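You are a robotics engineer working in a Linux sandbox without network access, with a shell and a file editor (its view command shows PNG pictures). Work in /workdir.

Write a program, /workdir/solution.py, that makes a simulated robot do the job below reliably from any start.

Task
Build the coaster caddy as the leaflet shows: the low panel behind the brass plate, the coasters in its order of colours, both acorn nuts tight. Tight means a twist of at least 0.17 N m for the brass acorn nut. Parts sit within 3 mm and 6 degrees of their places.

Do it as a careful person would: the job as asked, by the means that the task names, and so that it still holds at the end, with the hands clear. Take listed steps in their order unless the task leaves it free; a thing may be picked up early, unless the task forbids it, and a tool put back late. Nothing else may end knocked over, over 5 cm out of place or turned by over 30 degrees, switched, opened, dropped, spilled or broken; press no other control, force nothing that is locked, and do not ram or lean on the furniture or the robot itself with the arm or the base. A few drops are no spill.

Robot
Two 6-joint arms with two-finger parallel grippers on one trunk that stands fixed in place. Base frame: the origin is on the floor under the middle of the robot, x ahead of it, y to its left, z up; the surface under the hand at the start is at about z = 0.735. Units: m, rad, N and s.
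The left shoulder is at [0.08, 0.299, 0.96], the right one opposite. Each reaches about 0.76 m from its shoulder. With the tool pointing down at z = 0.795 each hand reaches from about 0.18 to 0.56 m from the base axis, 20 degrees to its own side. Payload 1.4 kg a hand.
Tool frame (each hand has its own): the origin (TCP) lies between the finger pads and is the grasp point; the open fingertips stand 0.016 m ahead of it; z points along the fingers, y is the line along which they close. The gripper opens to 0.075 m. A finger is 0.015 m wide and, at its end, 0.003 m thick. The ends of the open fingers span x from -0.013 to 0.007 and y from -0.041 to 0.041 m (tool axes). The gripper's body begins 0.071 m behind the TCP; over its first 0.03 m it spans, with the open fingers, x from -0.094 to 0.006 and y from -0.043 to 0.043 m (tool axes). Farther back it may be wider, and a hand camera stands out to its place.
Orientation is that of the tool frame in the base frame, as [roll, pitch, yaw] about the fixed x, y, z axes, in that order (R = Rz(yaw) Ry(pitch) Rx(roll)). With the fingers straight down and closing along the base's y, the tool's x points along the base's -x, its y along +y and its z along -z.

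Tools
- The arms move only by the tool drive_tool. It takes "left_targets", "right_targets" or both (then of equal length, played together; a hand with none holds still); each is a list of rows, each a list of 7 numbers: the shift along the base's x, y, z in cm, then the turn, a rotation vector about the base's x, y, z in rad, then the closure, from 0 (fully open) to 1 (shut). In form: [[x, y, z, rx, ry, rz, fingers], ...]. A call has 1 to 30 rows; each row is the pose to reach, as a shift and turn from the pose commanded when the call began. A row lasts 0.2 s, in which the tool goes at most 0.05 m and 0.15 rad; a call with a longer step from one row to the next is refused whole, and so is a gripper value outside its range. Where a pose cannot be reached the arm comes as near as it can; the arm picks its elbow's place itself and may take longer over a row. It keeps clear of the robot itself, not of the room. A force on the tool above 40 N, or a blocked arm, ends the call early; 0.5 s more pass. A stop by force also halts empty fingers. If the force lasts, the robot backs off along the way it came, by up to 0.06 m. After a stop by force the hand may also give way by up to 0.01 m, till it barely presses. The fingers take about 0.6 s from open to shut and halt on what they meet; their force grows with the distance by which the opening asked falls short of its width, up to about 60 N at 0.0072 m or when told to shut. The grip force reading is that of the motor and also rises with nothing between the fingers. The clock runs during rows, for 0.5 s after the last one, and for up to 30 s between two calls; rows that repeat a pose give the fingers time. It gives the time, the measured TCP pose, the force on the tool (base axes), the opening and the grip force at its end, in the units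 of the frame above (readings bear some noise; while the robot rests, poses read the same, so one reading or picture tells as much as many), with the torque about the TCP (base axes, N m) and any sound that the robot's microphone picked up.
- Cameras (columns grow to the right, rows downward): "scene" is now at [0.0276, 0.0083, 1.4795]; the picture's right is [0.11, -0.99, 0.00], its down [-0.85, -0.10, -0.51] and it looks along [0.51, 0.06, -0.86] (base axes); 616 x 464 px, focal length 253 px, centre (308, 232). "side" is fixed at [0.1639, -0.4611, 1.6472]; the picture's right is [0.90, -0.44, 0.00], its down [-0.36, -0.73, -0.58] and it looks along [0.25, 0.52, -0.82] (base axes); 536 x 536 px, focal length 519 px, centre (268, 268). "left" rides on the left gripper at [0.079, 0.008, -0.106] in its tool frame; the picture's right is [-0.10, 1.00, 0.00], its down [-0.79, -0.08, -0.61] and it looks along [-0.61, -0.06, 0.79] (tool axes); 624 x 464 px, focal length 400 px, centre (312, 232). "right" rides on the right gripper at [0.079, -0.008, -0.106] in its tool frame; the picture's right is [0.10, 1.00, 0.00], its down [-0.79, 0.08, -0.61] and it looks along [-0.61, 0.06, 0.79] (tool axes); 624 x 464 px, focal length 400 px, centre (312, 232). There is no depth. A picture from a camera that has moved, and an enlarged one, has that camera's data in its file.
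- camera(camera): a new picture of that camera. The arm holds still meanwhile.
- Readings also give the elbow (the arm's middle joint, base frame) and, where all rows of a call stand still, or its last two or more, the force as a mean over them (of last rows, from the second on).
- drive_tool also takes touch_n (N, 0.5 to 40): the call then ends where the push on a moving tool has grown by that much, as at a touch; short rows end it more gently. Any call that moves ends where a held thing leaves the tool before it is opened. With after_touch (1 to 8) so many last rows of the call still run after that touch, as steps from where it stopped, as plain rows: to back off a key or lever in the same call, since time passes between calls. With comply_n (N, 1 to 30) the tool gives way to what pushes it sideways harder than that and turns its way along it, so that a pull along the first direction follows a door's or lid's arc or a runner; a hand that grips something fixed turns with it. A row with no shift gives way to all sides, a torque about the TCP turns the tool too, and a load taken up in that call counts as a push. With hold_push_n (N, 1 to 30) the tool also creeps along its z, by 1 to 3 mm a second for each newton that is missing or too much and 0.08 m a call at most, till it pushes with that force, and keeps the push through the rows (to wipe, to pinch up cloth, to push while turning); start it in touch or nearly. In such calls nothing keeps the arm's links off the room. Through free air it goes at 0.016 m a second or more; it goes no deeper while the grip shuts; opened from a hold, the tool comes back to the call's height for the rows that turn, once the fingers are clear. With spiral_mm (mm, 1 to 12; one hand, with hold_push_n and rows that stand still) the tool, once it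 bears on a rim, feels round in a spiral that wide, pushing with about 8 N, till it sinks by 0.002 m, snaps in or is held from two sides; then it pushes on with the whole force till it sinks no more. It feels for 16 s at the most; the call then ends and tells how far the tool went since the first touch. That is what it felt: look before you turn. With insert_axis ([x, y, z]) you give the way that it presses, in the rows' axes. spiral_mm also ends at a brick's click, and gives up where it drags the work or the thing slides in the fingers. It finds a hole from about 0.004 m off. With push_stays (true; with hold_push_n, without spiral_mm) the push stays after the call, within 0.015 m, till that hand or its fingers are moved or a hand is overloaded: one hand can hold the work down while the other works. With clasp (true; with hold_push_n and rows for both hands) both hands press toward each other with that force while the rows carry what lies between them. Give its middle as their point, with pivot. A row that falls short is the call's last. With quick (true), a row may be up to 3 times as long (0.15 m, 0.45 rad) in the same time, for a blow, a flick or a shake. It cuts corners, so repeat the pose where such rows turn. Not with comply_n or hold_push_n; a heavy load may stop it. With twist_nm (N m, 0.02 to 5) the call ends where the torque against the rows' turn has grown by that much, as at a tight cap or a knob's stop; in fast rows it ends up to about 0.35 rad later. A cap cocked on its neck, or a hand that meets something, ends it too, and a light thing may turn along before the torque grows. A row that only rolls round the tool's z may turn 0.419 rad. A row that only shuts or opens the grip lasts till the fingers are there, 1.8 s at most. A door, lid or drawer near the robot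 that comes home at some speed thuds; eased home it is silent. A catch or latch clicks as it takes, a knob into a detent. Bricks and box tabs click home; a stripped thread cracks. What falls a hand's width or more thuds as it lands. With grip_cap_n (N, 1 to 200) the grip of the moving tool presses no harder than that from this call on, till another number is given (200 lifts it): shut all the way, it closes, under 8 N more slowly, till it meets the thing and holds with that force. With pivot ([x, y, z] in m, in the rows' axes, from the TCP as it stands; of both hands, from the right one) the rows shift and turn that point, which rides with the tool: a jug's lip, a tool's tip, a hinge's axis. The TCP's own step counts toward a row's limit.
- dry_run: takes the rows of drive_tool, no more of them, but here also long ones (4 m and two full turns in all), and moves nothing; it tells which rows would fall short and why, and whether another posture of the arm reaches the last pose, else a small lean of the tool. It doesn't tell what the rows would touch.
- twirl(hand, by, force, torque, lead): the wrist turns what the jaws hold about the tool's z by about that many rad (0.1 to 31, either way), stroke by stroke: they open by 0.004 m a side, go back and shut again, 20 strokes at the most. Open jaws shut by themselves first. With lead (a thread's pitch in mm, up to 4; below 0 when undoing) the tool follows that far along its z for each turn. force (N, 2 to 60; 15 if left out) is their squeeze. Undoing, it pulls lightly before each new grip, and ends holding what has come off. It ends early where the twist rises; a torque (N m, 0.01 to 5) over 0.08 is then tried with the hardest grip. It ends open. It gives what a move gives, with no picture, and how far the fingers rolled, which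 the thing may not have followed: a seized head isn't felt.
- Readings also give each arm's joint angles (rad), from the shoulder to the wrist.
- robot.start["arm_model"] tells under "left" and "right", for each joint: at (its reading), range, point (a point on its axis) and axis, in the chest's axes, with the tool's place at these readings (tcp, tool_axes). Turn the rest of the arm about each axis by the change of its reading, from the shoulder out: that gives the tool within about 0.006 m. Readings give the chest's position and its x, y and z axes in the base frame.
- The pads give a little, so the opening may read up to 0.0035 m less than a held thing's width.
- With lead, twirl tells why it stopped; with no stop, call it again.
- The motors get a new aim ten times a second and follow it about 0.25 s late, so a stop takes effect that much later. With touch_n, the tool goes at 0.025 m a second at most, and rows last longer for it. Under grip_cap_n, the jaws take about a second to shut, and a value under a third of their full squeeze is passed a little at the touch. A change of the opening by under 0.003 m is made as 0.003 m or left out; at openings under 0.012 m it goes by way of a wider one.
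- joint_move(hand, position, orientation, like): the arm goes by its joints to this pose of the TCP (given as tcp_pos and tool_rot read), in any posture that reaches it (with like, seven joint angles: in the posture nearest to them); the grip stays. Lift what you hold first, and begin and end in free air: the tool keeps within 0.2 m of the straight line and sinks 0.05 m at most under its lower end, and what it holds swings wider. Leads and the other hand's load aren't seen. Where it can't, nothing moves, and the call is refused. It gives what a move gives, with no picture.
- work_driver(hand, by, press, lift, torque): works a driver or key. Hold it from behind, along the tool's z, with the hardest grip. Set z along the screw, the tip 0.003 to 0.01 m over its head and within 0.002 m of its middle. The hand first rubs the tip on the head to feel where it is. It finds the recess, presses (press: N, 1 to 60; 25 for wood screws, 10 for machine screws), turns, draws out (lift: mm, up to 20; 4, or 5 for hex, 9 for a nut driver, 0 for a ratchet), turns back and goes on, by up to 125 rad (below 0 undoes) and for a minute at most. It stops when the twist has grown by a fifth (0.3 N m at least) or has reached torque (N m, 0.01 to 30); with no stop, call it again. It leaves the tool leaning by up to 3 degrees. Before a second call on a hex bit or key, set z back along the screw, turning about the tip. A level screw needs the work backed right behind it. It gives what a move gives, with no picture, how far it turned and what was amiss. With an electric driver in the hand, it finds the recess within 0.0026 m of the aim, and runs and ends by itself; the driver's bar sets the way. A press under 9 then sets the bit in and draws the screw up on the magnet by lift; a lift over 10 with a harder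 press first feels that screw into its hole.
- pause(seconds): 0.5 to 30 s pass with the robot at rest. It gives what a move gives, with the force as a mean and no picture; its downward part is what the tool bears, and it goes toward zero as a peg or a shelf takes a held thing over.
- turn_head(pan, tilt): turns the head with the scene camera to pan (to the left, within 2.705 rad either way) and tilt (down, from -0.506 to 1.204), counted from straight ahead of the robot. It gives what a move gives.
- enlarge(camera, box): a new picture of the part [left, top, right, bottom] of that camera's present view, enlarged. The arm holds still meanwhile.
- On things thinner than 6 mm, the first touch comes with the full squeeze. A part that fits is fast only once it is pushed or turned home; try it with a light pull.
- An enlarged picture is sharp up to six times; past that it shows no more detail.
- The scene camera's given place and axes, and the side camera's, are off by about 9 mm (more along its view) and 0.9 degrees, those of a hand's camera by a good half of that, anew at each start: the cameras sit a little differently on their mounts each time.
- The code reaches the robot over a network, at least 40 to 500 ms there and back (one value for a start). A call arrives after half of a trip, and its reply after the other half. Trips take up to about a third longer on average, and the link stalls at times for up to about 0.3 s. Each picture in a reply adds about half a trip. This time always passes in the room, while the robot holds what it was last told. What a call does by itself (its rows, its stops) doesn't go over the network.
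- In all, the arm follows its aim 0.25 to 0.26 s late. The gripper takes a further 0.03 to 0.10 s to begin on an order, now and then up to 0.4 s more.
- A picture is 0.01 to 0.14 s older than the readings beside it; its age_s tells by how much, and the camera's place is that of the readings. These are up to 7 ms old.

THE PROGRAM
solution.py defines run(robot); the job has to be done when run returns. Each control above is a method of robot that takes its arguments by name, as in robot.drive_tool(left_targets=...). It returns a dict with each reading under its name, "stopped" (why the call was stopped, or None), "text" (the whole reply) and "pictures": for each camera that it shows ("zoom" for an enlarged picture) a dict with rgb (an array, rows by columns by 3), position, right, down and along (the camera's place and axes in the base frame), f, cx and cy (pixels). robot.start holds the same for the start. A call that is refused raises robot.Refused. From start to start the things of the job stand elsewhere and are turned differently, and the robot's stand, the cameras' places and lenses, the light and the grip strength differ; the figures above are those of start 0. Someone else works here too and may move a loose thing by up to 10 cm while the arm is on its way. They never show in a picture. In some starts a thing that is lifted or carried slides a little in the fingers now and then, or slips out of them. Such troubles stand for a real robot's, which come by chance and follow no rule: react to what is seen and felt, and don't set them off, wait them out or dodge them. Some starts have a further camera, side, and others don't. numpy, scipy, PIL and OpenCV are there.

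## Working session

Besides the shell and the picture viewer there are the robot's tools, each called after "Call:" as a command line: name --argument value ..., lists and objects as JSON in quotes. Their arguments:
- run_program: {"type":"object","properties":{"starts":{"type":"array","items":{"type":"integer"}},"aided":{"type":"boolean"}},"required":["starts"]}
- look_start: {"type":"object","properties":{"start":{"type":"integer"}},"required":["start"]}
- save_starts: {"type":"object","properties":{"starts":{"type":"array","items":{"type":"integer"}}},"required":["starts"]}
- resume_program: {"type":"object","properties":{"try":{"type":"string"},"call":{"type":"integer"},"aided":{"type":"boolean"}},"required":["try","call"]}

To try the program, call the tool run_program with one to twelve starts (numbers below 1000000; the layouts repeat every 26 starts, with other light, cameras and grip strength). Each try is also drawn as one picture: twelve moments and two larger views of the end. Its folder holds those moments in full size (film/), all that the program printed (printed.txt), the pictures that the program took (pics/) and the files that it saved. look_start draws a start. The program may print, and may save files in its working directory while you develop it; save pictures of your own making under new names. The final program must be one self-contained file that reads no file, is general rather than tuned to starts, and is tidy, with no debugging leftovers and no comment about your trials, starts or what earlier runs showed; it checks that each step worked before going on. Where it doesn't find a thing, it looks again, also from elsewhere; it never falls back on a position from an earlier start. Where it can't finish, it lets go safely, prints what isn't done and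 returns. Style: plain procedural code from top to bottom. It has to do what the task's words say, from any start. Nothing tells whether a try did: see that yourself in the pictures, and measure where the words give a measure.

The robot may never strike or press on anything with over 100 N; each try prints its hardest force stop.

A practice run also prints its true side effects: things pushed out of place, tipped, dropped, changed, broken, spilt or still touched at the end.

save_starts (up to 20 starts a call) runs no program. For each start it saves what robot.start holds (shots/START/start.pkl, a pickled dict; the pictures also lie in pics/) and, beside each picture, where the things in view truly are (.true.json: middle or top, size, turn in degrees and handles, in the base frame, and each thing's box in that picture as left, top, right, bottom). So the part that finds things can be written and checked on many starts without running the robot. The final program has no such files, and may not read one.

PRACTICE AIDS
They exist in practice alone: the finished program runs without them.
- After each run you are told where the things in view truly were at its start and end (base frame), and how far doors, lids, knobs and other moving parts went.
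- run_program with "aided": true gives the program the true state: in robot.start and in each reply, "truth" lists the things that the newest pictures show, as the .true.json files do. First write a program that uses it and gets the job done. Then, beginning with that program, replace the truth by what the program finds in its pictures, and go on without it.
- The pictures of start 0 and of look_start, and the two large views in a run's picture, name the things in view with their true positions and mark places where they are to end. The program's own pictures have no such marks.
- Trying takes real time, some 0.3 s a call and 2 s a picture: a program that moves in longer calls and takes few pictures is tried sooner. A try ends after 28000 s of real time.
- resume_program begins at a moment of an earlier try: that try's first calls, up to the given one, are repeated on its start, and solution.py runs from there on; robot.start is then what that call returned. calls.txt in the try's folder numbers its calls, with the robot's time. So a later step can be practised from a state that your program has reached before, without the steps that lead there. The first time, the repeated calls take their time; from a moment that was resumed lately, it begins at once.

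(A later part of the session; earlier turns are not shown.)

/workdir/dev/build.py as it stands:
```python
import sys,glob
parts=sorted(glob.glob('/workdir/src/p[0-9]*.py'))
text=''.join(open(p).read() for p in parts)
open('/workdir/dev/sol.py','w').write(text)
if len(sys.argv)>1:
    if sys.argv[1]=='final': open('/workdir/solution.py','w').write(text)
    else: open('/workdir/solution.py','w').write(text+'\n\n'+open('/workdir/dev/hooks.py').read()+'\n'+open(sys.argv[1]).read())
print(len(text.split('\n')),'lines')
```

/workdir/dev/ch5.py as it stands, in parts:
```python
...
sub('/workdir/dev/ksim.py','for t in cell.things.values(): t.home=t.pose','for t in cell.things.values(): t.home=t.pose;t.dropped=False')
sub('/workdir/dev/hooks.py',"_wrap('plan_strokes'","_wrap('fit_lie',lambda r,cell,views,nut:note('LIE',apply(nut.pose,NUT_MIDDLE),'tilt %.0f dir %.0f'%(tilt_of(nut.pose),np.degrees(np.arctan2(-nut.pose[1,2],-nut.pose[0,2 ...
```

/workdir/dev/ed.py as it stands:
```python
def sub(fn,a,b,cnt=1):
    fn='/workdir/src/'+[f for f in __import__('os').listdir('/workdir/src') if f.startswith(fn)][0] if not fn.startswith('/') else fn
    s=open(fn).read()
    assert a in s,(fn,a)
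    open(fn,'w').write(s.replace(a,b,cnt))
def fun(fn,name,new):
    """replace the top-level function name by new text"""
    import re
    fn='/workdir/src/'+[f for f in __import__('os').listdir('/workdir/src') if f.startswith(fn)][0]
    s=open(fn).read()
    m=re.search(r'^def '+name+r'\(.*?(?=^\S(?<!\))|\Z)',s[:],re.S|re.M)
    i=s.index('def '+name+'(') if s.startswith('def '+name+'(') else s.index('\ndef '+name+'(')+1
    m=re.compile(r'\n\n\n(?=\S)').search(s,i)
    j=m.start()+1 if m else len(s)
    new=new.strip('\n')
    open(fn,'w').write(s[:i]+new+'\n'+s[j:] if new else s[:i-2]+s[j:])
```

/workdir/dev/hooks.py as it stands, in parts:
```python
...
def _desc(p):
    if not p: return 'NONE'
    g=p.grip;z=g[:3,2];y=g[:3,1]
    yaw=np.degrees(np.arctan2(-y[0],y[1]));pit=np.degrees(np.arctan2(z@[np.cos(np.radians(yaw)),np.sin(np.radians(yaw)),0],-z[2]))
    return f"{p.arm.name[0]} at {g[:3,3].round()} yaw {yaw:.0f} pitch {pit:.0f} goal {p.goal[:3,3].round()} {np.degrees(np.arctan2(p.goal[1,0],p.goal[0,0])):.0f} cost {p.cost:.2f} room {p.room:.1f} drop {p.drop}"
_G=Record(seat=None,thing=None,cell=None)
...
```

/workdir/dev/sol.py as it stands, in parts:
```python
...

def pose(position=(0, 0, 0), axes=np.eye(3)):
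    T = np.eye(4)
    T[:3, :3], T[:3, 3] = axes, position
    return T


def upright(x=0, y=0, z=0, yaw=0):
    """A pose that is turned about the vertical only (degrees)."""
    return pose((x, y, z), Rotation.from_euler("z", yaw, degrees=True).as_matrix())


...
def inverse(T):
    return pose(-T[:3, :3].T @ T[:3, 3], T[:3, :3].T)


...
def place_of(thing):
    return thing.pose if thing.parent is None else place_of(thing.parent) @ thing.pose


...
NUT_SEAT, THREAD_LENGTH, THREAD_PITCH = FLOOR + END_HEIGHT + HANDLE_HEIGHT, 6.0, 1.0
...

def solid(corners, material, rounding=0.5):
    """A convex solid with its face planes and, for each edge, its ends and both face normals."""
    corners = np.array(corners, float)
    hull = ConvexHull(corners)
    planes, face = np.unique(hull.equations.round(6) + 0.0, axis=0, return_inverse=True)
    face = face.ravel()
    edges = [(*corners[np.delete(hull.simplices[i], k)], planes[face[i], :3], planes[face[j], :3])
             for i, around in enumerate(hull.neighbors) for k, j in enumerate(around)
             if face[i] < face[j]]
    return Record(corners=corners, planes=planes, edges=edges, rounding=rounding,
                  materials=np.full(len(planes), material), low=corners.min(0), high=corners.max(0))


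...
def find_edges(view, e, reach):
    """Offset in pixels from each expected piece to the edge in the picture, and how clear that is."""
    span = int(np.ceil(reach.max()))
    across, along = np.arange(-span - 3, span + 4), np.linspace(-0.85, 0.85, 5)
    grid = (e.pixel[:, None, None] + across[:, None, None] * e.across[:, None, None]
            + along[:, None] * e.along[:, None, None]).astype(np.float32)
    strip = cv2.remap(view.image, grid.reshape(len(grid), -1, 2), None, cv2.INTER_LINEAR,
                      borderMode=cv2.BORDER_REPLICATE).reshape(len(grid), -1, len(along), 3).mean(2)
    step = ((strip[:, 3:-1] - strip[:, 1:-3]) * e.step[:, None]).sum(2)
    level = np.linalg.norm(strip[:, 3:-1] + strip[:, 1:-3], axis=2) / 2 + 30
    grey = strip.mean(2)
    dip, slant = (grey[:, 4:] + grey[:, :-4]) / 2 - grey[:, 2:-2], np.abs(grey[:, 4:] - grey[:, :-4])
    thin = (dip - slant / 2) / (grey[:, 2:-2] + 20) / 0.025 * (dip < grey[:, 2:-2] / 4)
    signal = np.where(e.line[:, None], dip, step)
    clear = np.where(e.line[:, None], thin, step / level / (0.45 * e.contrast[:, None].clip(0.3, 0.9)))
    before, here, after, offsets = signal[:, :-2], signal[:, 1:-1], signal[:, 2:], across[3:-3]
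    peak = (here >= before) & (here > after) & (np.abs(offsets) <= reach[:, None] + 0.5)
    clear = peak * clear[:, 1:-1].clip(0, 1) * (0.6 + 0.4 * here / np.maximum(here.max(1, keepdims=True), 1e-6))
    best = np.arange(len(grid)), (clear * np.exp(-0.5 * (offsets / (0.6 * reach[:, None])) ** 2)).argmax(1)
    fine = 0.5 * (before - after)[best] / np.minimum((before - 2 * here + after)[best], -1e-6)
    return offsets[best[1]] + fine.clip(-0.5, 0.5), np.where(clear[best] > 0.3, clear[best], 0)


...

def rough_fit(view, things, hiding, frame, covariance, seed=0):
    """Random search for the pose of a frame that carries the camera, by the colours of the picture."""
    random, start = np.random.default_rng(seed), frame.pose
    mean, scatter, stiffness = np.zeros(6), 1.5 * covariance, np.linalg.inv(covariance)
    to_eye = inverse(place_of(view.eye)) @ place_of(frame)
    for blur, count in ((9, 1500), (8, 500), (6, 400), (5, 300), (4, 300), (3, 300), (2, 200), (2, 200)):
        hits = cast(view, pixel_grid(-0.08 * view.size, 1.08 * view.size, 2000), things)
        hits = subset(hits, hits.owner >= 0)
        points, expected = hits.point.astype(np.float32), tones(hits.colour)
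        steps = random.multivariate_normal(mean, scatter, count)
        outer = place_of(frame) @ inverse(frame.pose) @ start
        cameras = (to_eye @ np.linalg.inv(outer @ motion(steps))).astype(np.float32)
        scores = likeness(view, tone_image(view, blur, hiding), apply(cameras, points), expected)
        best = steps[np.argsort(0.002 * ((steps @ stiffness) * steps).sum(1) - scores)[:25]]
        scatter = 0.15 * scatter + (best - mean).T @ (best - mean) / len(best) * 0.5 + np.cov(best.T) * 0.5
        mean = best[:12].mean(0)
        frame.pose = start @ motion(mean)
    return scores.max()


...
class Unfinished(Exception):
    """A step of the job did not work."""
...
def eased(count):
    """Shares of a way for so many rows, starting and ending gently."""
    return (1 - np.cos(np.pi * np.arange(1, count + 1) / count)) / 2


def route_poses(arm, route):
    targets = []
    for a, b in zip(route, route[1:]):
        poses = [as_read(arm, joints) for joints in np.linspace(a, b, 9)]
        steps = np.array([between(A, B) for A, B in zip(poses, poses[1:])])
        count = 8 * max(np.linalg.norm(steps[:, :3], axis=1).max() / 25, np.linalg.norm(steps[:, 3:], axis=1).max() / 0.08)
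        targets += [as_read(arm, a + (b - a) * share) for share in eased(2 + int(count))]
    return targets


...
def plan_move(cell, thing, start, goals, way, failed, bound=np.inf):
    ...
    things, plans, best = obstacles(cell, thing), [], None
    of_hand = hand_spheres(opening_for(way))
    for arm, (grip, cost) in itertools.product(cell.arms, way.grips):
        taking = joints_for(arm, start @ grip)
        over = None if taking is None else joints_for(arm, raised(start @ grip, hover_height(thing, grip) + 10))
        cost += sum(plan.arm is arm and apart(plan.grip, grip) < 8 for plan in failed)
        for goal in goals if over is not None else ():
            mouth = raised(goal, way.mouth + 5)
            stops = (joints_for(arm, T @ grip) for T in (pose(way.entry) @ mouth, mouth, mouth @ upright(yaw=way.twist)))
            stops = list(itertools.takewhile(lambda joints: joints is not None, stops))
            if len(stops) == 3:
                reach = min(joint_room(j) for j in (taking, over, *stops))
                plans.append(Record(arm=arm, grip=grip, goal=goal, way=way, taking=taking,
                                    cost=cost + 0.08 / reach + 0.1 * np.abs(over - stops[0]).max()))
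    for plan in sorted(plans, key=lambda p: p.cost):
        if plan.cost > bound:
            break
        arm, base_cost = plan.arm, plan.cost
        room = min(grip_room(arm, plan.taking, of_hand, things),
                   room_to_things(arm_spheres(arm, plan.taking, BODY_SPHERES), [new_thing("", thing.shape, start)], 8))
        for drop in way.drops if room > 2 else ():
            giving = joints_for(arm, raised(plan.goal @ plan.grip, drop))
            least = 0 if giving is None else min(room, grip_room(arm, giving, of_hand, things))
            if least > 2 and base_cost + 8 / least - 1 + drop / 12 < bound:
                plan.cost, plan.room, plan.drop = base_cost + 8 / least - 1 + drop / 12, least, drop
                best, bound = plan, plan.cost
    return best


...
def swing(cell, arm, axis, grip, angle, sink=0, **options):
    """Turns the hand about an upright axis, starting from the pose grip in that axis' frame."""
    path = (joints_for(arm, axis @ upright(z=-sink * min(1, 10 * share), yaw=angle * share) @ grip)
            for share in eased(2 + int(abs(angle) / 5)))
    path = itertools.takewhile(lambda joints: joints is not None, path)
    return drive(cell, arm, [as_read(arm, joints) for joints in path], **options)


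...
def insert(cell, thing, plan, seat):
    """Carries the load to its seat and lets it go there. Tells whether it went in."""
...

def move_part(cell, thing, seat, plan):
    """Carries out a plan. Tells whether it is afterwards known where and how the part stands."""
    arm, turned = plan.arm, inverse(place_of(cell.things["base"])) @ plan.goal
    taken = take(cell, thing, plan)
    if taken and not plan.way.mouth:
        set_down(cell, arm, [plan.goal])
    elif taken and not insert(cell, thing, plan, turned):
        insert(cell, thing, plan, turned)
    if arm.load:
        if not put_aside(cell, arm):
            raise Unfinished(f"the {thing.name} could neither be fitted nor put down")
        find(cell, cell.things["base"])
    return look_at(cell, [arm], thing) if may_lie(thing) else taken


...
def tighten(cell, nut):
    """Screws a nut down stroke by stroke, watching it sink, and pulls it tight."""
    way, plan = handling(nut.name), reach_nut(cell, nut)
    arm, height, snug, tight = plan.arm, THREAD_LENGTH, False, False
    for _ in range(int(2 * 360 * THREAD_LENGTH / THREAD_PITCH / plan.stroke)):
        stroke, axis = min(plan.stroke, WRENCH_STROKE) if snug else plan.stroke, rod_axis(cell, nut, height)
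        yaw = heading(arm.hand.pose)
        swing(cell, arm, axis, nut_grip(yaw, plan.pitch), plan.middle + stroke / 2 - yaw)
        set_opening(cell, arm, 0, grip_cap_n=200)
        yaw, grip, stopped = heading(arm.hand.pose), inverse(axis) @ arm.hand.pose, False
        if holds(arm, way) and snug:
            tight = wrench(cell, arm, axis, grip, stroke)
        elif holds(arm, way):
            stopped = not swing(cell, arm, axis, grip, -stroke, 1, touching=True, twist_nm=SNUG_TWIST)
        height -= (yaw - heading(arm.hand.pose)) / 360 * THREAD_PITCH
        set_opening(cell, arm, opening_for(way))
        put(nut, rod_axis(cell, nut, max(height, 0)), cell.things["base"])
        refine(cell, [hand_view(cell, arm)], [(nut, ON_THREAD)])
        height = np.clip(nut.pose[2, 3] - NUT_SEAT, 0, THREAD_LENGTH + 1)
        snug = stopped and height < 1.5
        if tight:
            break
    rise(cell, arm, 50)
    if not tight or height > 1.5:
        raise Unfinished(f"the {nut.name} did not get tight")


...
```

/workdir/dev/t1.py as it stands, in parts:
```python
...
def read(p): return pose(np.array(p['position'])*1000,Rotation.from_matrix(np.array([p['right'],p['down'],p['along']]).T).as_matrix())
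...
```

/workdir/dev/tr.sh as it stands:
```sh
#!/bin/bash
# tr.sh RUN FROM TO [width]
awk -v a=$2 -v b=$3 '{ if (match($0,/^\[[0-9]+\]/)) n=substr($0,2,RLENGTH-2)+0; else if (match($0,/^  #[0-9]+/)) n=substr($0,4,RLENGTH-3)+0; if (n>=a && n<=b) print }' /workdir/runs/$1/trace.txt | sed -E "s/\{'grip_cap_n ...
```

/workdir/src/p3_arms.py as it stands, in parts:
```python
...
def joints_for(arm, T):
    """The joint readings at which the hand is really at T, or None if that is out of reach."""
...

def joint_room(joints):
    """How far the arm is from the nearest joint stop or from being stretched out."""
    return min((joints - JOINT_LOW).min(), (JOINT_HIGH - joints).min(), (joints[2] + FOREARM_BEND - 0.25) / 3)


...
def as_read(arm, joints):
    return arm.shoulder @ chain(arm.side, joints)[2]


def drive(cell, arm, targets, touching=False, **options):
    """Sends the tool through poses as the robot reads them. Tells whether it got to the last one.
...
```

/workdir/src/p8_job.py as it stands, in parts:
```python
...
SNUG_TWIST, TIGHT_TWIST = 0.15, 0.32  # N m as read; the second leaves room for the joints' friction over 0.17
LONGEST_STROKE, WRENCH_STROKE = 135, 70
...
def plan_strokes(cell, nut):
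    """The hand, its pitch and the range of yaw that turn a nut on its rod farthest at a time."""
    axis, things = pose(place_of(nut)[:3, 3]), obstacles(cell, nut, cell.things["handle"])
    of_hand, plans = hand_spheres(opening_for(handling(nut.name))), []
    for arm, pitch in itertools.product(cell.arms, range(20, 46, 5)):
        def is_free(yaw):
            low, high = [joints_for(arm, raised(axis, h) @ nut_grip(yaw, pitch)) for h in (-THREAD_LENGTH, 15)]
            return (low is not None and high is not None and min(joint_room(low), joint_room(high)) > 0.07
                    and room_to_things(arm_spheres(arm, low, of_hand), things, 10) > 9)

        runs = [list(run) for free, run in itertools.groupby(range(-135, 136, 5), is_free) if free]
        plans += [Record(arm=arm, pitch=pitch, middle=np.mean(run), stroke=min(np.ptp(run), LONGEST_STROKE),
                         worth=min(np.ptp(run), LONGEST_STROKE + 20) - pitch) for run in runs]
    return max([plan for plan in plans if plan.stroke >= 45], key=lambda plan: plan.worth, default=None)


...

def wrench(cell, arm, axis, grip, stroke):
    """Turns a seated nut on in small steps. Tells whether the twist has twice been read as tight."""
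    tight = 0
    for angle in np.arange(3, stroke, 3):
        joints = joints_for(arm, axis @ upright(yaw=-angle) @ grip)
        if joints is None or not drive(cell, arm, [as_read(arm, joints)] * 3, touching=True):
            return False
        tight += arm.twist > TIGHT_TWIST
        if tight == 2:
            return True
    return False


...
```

```bash
cd /workdir; dev/tr.sh 021_start89 450 700 150 | grep -E 'LIE|PLAN|TAKE|LOOK_FOR|INSERT|FITTED|TIGHT|WRENCH|stopped|MOUTH|STROKES|real'
```

```text
[454] LIE [-15.12 -309.9 8.5 ] tilt 0 dir -169 14 1.0
[454] LIE [50.44 -202.57 11.81] tilt 158 dir -90 52 0.69
[454] LOOK_FOR right nut True [50.45 -205.75 19.7 -158.01 0.05 0.15] None
[454] PLAN right nut r at [6. 0. -1.] yaw -0 pitch -148 goal [-121. 66. 15.] -45 cost 1.68 room 4.6 drop 0
[457] LIE [50.95 -202.85 11.12] tilt 158 dir -83 93 0.59
[461] TAKE right nut True
[473] LIE [-118.47 61.18 8.5 ] tilt 0 dir -105 17 0.65
[473] PLAN right nut r at [2. 4. 19.] yaw -120 pitch 25 goal [-0. -94. 153.] 140 cost 0.65 room 7.6 drop 0
[477] LIE [-116.37 61.05 11.55] tilt 92 dir 134 73 0.68
[477] TAKE right nut False
[479] LIE [-116.45 61.04 11.63] tilt 91 dir 135 73 0.67
[479] PLAN right nut r at [11. 0. 10.] yaw -0 pitch -81 goal [-119. -36. 8.] 135 cost 1.23 room 4.4 drop 0
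[483] LIE [-117.53 60.55 12.79] tilt 92 dir 134 63 0.41
[487] TAKE right nut True
[498] LIE [-121.87 -32.69 8.5 ] tilt 0 dir 74 24 0.71
[498] PLAN right nut r at [-2. 4. 19.] yaw -60 pitch 25 goal [-0. -94. 153.] 80 cost 0.68 room 7.6 drop 0
[501] LIE [-121.11 -33.61 8.46] tilt 0 dir 130 43 0.91
[505] TAKE right nut True
[516] MOUTH right nut True
[522] INSERT right nut True [0.18 0.54 -0.25 0. -0. 0. ]
[522] FITTED right nut 0.56
[522] STROKES ('right', 20, np.float64(20.0), 135)
 #607 t1297.5 r29 {'twist_nm': 0.15} F[1.7, 0.0, 2.6] Mz-0.03 gap 23.3 60.2 stopped in row 23 (right hand): the torque grew by the amount asked; the c
[620] WRENCH True
[623] TIGHT right nut
[623] real 1186 {'enlarge': (14, 13), 'drive_tool': (123, 1061), 'camera': (33, 44)} cpu 71
```

```bash
cd /workdir/dev; cat > lint.py <<'E'
import ast,collections,re
src=open('sol.py').read();tree=ast.parse(src)
loads=collections.Counter(n.id for n in ast.walk(tree) if isinstance(n,ast.Name) and isinstance(n.ctx,ast.Load))
top={}
for n in tree.body:
    if isinstance(n,(ast.FunctionDef,ast.ClassDef)): top[n.name]=n
    elif isinstance(n,ast.Assign):
        for t in n.targets:
            for x in ast.walk(t):
                if isinstance(x,ast.Name): top[x.id]=n
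    elif isinstance(n,(ast.Import,ast.ImportFrom)):
        for a in n.names: top[a.asname or a.name]=n
print('unused top',[k for k in top if not loads[k]])
import builtins
calls=collections.defaultdict(list)
for n in ast.walk(tree):
    if isinstance(n,ast.Call) and isinstance(n.func,ast.Name): calls[n.func.id].append(n)
for f in tree.body:
    if not isinstance(f,ast.FunctionDef): continue
    L={n.id for n in ast.walk(f) if isinstance(n,ast.Name) and isinstance(n.ctx,ast.Load)}
    S={n.id for n in ast.walk(f) if isinstance(n,ast.Name) and isinstance(n.ctx,ast.Store)}
    A={a.arg for g in ast.walk(f) if isinstance(g,ast.arguments) for a in g.args+g.kwonlyargs+[x for x in (g.vararg,g.kwarg) if x]}
    F={g.name for g in ast.walk(f) if isinstance(g,ast.FunctionDef)}
    u=[x for x in (S|A)-L if x!='_']
    if u: print(f.name,'unused',u)
    und=[x for x in L-S-A-F if x not in top and not hasattr(builtins,x) and x!='trouble']
    if und: print(f.name,'UNDEFINED',und)
    sh=[x for x in S|A if x in top]
    if sh: print(f.name,'shadows',sh)
    args=f.args.args;nd=len(f.args.defaults)
    for i,a in enumerate(args):
        if i>=len(args)-nd and calls[f.name]:
            used=[len(c.args)>i or any(k.arg==a.arg or k.arg is None for k in c.keywords) or any(isinstance(x,ast.Starred) for x in c.args) for c in calls[f.name]]
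            if not any(used): print(f.name,'default never overridden',a.arg)
            if all(used) and not any(isinstance(x,ast.Starred) for c in calls[f.name] for x in c.args): print(f.name,'default never used',a.arg)
aS={n.attr for n in ast.walk(tree) if isinstance(n,ast.Attribute) and isinstance(n.ctx,ast.Store)}|{k.arg for c in calls['Record'] for k in c.keywords if k.arg}
aL={n.attr for n in ast.walk(tree) if isinstance(n,ast.Attribute) and isinstance(n.ctx,ast.Load)}
print('fields never read',aS-aL)
print('long lines',[(i+1,len(l)) for i,l in enumerate(src.split('\n')) if len(l)>120])
E
python3 build.py; python3 lint.py
```

```text
1885 lines
unused top []
pose default never used position
solid default never used rounding
find_edges shadows ['span']
rough_fit default never used seed
move_part unused ['seat']
plan_strokes shadows ['run']
fields never read {'room'}
long lines [(891, 123), (1401, 121)]
```

```bash
cd /workdir/dev; python3 - <<'E'
from ed import *
sub('p1','def pose(position=(0, 0, 0), axes','def pose(position, axes')
sub('p1','def solid(corners, material, rounding=0.5):','def solid(corners, material, rounding):')
sub('p2','''    span = int(np.ceil(reach.max()))
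    across, along = np.arange(-span - 3, span + 4), np.linspace(-0.85, 0.85, 5)''','''    widest = int(np.ceil(reach.max()))
    across, along = np.arange(-widest - 3, widest + 4), np.linspace(-0.85, 0.85, 5)''')
sub('p2','covariance, seed=0):','covariance, seed):')
sub('p7','def move_part(cell, thing, seat, plan):','def move_part(cell, thing, plan):')
sub('p7','move_part(cell, thing, seat, plan):','move_part(cell, thing, plan):')
sub('p7','''    arm, turned = plan.arm, inverse(place_of(cell.things["base"])) @ plan.goal''','''    arm, seat = plan.arm, inverse(place_of(cell.things["base"])) @ plan.goal''')
sub('p7','''    elif taken and not insert(cell, thing, plan, turned):
        insert(cell, thing, plan, turned)''','''    elif taken and not insert(cell, thing, plan, seat):
        insert(cell, thing, plan, seat)''')
sub('p8','''        runs = [list(run) for free, run in itertools.groupby(range(-135, 136, 5), is_free) if free]
        plans += [Record(arm=arm, pitch=pitch, middle=np.mean(run), stroke=min(np.ptp(run), LONGEST_STROKE),
                         worth=min(np.ptp(run), LONGEST_STROKE + 20) - pitch) for run in runs]''','''        ranges = [list(yaws) for free, yaws in itertools.groupby(range(-135, 136, 5), is_free) if free]
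        plans += [Record(arm=arm, pitch=pitch, middle=np.mean(yaws), stroke=min(np.ptp(yaws), LONGEST_STROKE),
                         worth=min(np.ptp(yaws), LONGEST_STROKE + 20) - pitch) for yaws in ranges]''')
sub('p6','plan.cost, plan.room, plan.drop = base_cost + 8 / least - 1 + drop / 12, least, drop','plan.cost, plan.drop = base_cost + 8 / least - 1 + drop / 12, drop')
sub('/workdir/dev/hooks.py',' room {p.room:.1f}','')
sub('p4','''        count = 8 * max(np.linalg.norm(steps[:, :3], axis=1).max() / 25, np.linalg.norm(steps[:, 3:], axis=1).max() / 0.08)
''','''        count = 8 * (np.linalg.norm(steps.reshape(-1, 2, 3), axis=2) / (25, 0.08)).max()
''')
sub('p6','''            stops = (joints_for(arm, T @ grip) for T in (pose(way.entry) @ mouth, mouth, mouth @ upright(yaw=way.twist)))
            stops = list(itertools.takewhile(lambda joints: joints is not None, stops))
''','''            stops = reachable(arm, (T @ grip for T in (pose(way.entry) @ mouth, mouth, mouth @ upright(yaw=way.twist))))
''')
sub('p7','''    path = (joints_for(arm, axis @ upright(z=-sink * min(1, 10 * share), yaw=angle * share) @ grip)
            for share in eased(2 + int(abs(angle) / 5)))
    path = itertools.takewhile(lambda joints: joints is not None, path)
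''','''    path = reachable(arm, (axis @ upright(z=-sink * min(1, 10 * share), yaw=angle * share) @ grip
                           for share in eased(2 + int(abs(angle) / 5))))
''')
sub('p3','''def joint_room(joints):''','''def reachable(arm, poses):
    """The joint readings for these poses of the hand, up to the first that is out of reach."""
    return list(itertools.takewhile(lambda joints: joints is not None, (joints_for(arm, T) for T in poses)))


def joint_room(joints):''')
fun('p8','wrench','''def wrench(cell, arm, axis, grip, stroke):
    """Turns a seated nut on in small steps. Returns the twist once it has twice been read as tight, else 0."""
    tight = []
    for joints in reachable(arm, (axis @ upright(yaw=-angle) @ grip for angle in np.arange(3, stroke, 3))):
        if not drive(cell, arm, [as_read(arm, joints)] * 3, touching=True):
            break
        if arm.twist > TIGHT_TWIST:
            tight.append(arm.twist)
        if len(tight) == 2:
            return min(tight)
    return 0
''')
E
grep -n "def wrench" -A14 ../src/p8_job.py; grep -n "def joints_for" -A12 ../src/p3_arms.py
```

```text
31:def wrench(cell, arm, axis, grip, stroke):
32-    """Turns a seated nut on in small steps. Returns the twist once it has twice been read as tight, else 0."""
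33-    tight = []
34-    for joints in reachable(arm, (axis @ upright(yaw=-angle) @ grip for angle in np.arange(3, stroke, 3))):
35-        if not drive(cell, arm, [as_read(arm, joints)] * 3, touching=True):
36-            break
37-        if arm.twist > TIGHT_TWIST:
38-            tight.append(arm.twist)
39-        if len(tight) == 2:
40-            return min(tight)
41-    return 0
42-
43-
44-def reach_nut(cell, nut):
45-    """Brings open fingers around a nut at the start of its thread. Returns the plan for its strokes."""
88:def joints_for(arm, T):
89-    """The joint readings at which the hand is really at T, or None if that is out of reach."""
90-    stand = arm.stand @ motion(arm.errors[STAND])
91-    real = solve_joints(arm.side, inverse(stand) @ T @ inverse(motion(arm.errors[TOOL])))
92-    if real is None:
93-        return None
94-    joints = real - joint_errors(arm, real - arm.errors[OFFSET])
95-    lag = lag_after(arm, 6 * (joints - arm.joints), gravity_torques(arm.side, joints))
96-    joints = real - joint_errors(arm, joints, lag)
97-    return joints if joint_room(joints) > 0.01 else None
98-
99-
100-def reachable(arm, poses):
```

```bash
cd /workdir/dev; python3 - <<'E'
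from ed import *
fun('p8','wrench','''def wrench(cell, arm, axis, grip, stroke):
    """Turns a seated nut on in small steps. Returns the twist once it has twice been read as tight, else 0."""
    twists = []
    for angle in np.arange(3, stroke, 3):
        joints = joints_for(arm, axis @ upright(yaw=-angle) @ grip)
        if joints is None or not drive(cell, arm, [as_read(arm, joints)] * 3, touching=True):
            break
        if arm.twist > TIGHT_TWIST:
            twists.append(arm.twist)
        if len(twists) == 2:
            return min(twists)
    return 0
''')
sub('p8','arm, height, snug, tight = plan.arm, THREAD_LENGTH, False, False','arm, height, snug, twist = plan.arm, THREAD_LENGTH, False, 0')
sub('p8','            tight = wrench(','            twist = wrench(')
sub('p8','''        if tight:
            break''','''        if twist:
            break''')
sub('p8','''    if not tight or height > 1.5:
        raise Unfinished(f"the {nut.name} did not get tight")
''','''    if not twist or height > 1.5:
        raise Unfinished(f"the {nut.name} did not get tight")
    print(f"The {nut.name} is down on the handle and took a twist of {twist:.2f} N m.")
''')
sub('p6','''            stops = reachable(arm, (T @ grip for T in (pose(way.entry) @ mouth, mouth, mouth @ upright(yaw=way.twist))))
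''','''            stations = pose(way.entry) @ mouth, mouth, mouth @ upright(yaw=way.twist)
            stops = reachable(arm, (T @ grip for T in stations))
''')
E
python3 build.py e0.py; python3 lint.py; export OMP_NUM_THREADS=1; python3 ksim.py 58 0 2>&1 | tail -5; cat a3.py
```

```text
1891 lines
unused top ['run']
fields never read set()
long lines []
                                 ~~~~^^^
  File "/workdir/dev/ksim.py", line 40, in desc
    return f"{p.arm.name[0]}{g[:3,3].round().astype(int)}y{yaw:.0f}p{pit:.0f}c{p.cost:.1f}r{p.room:.0f}"+('' if p.way.mouth else f'->{p.goal[:2,3].round()}')
                                                                                            ^^^^^^
AttributeError: 'types.SimpleNamespace' object has no attribute 'room'
"""anomalies per run: python3 a3.py 017"""
import re,glob,sys
for fn in sorted(glob.glob(f'../runs/{sys.argv[1]}_start*/trace.txt')):
    L=open(fn).read().split('\n'); out=[];cur='';n0=0;takes={};mz=[];lastmz=[];off=[];blocks=0
    for l in L:
        m=re.match(r'\[(\d+)\] (.*)',l)
        if not m:
            z=re.search(r'Mz([-0-9.]+)',l)
            if z: lastmz.append(float(z.group(1)))
            if 'stopped' in l and 'torque' not in l: out.append('STOP@'+l.split()[0]+l[l.index('stopped'):][:60])
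            continue
        n,t=int(m.group(1)),m.group(2)
        if t.startswith('PLAN'): cur=t[5:].split(' r at')[0].split(' l at')[0]; cur=''.join(w[0] for w in cur.split())
        if t.startswith('TAKE'):
            n0=n;takes[cur]=takes.get(cur,0)+1
            if 'False' in t: out.append(f'{cur}:take-fail@{n}')
        if t.startswith('ENTER') and n-n0>(20 if cur in('re','le','h') else 15): out.append(f'{cur}:enter{n-n0}@{n}')
        if t.startswith('INSERT') and 'False' in t or t.startswith(('SLIDE_IN','NO WATCH','PUT_ASIDE','ENTER False','STEP False')): out.append(f'{cur}:{t[:9]}@{n}')
        if t.startswith('SNAP'): out.append(f'{cur}:snap{"G" if "grip" in t else ""}@{n}')
        if t.startswith('LOOK_FOR') and 'True' in t and cur: out.append(f'{cur}:found@{n}')
        if t.startswith('WRENCH True'): mz.append(lastmz[-1])
        if t.startswith('FITTED'): off.append(float(t.split()[-1]))
    print(fn.split('/')[2],' '.join(out),{k:v for k,v in takes.items() if v>1+(k=='le')} or '','Mz',mz,'off',max(off,default=0))
```

```bash
cd /workdir/dev; sed -i 's/r{p.room:.0f}//' ksim.py; export OMP_NUM_THREADS=1; python3 ksim.py 58 0 2>&1 | tail -5; python3 build.py e0.py
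```

```text
== 58 stand [-486.1   41.7 -744. ] nuts [array([  31.8, -300. ,    0. ]), array([ -15.2, -310. ,   -0. ])]
The right nut is down on the handle and took a twist of 0.32 N m.
The left nut is down on the handle and took a twist of 0.40 N m.
total 1122
1891 lines
```

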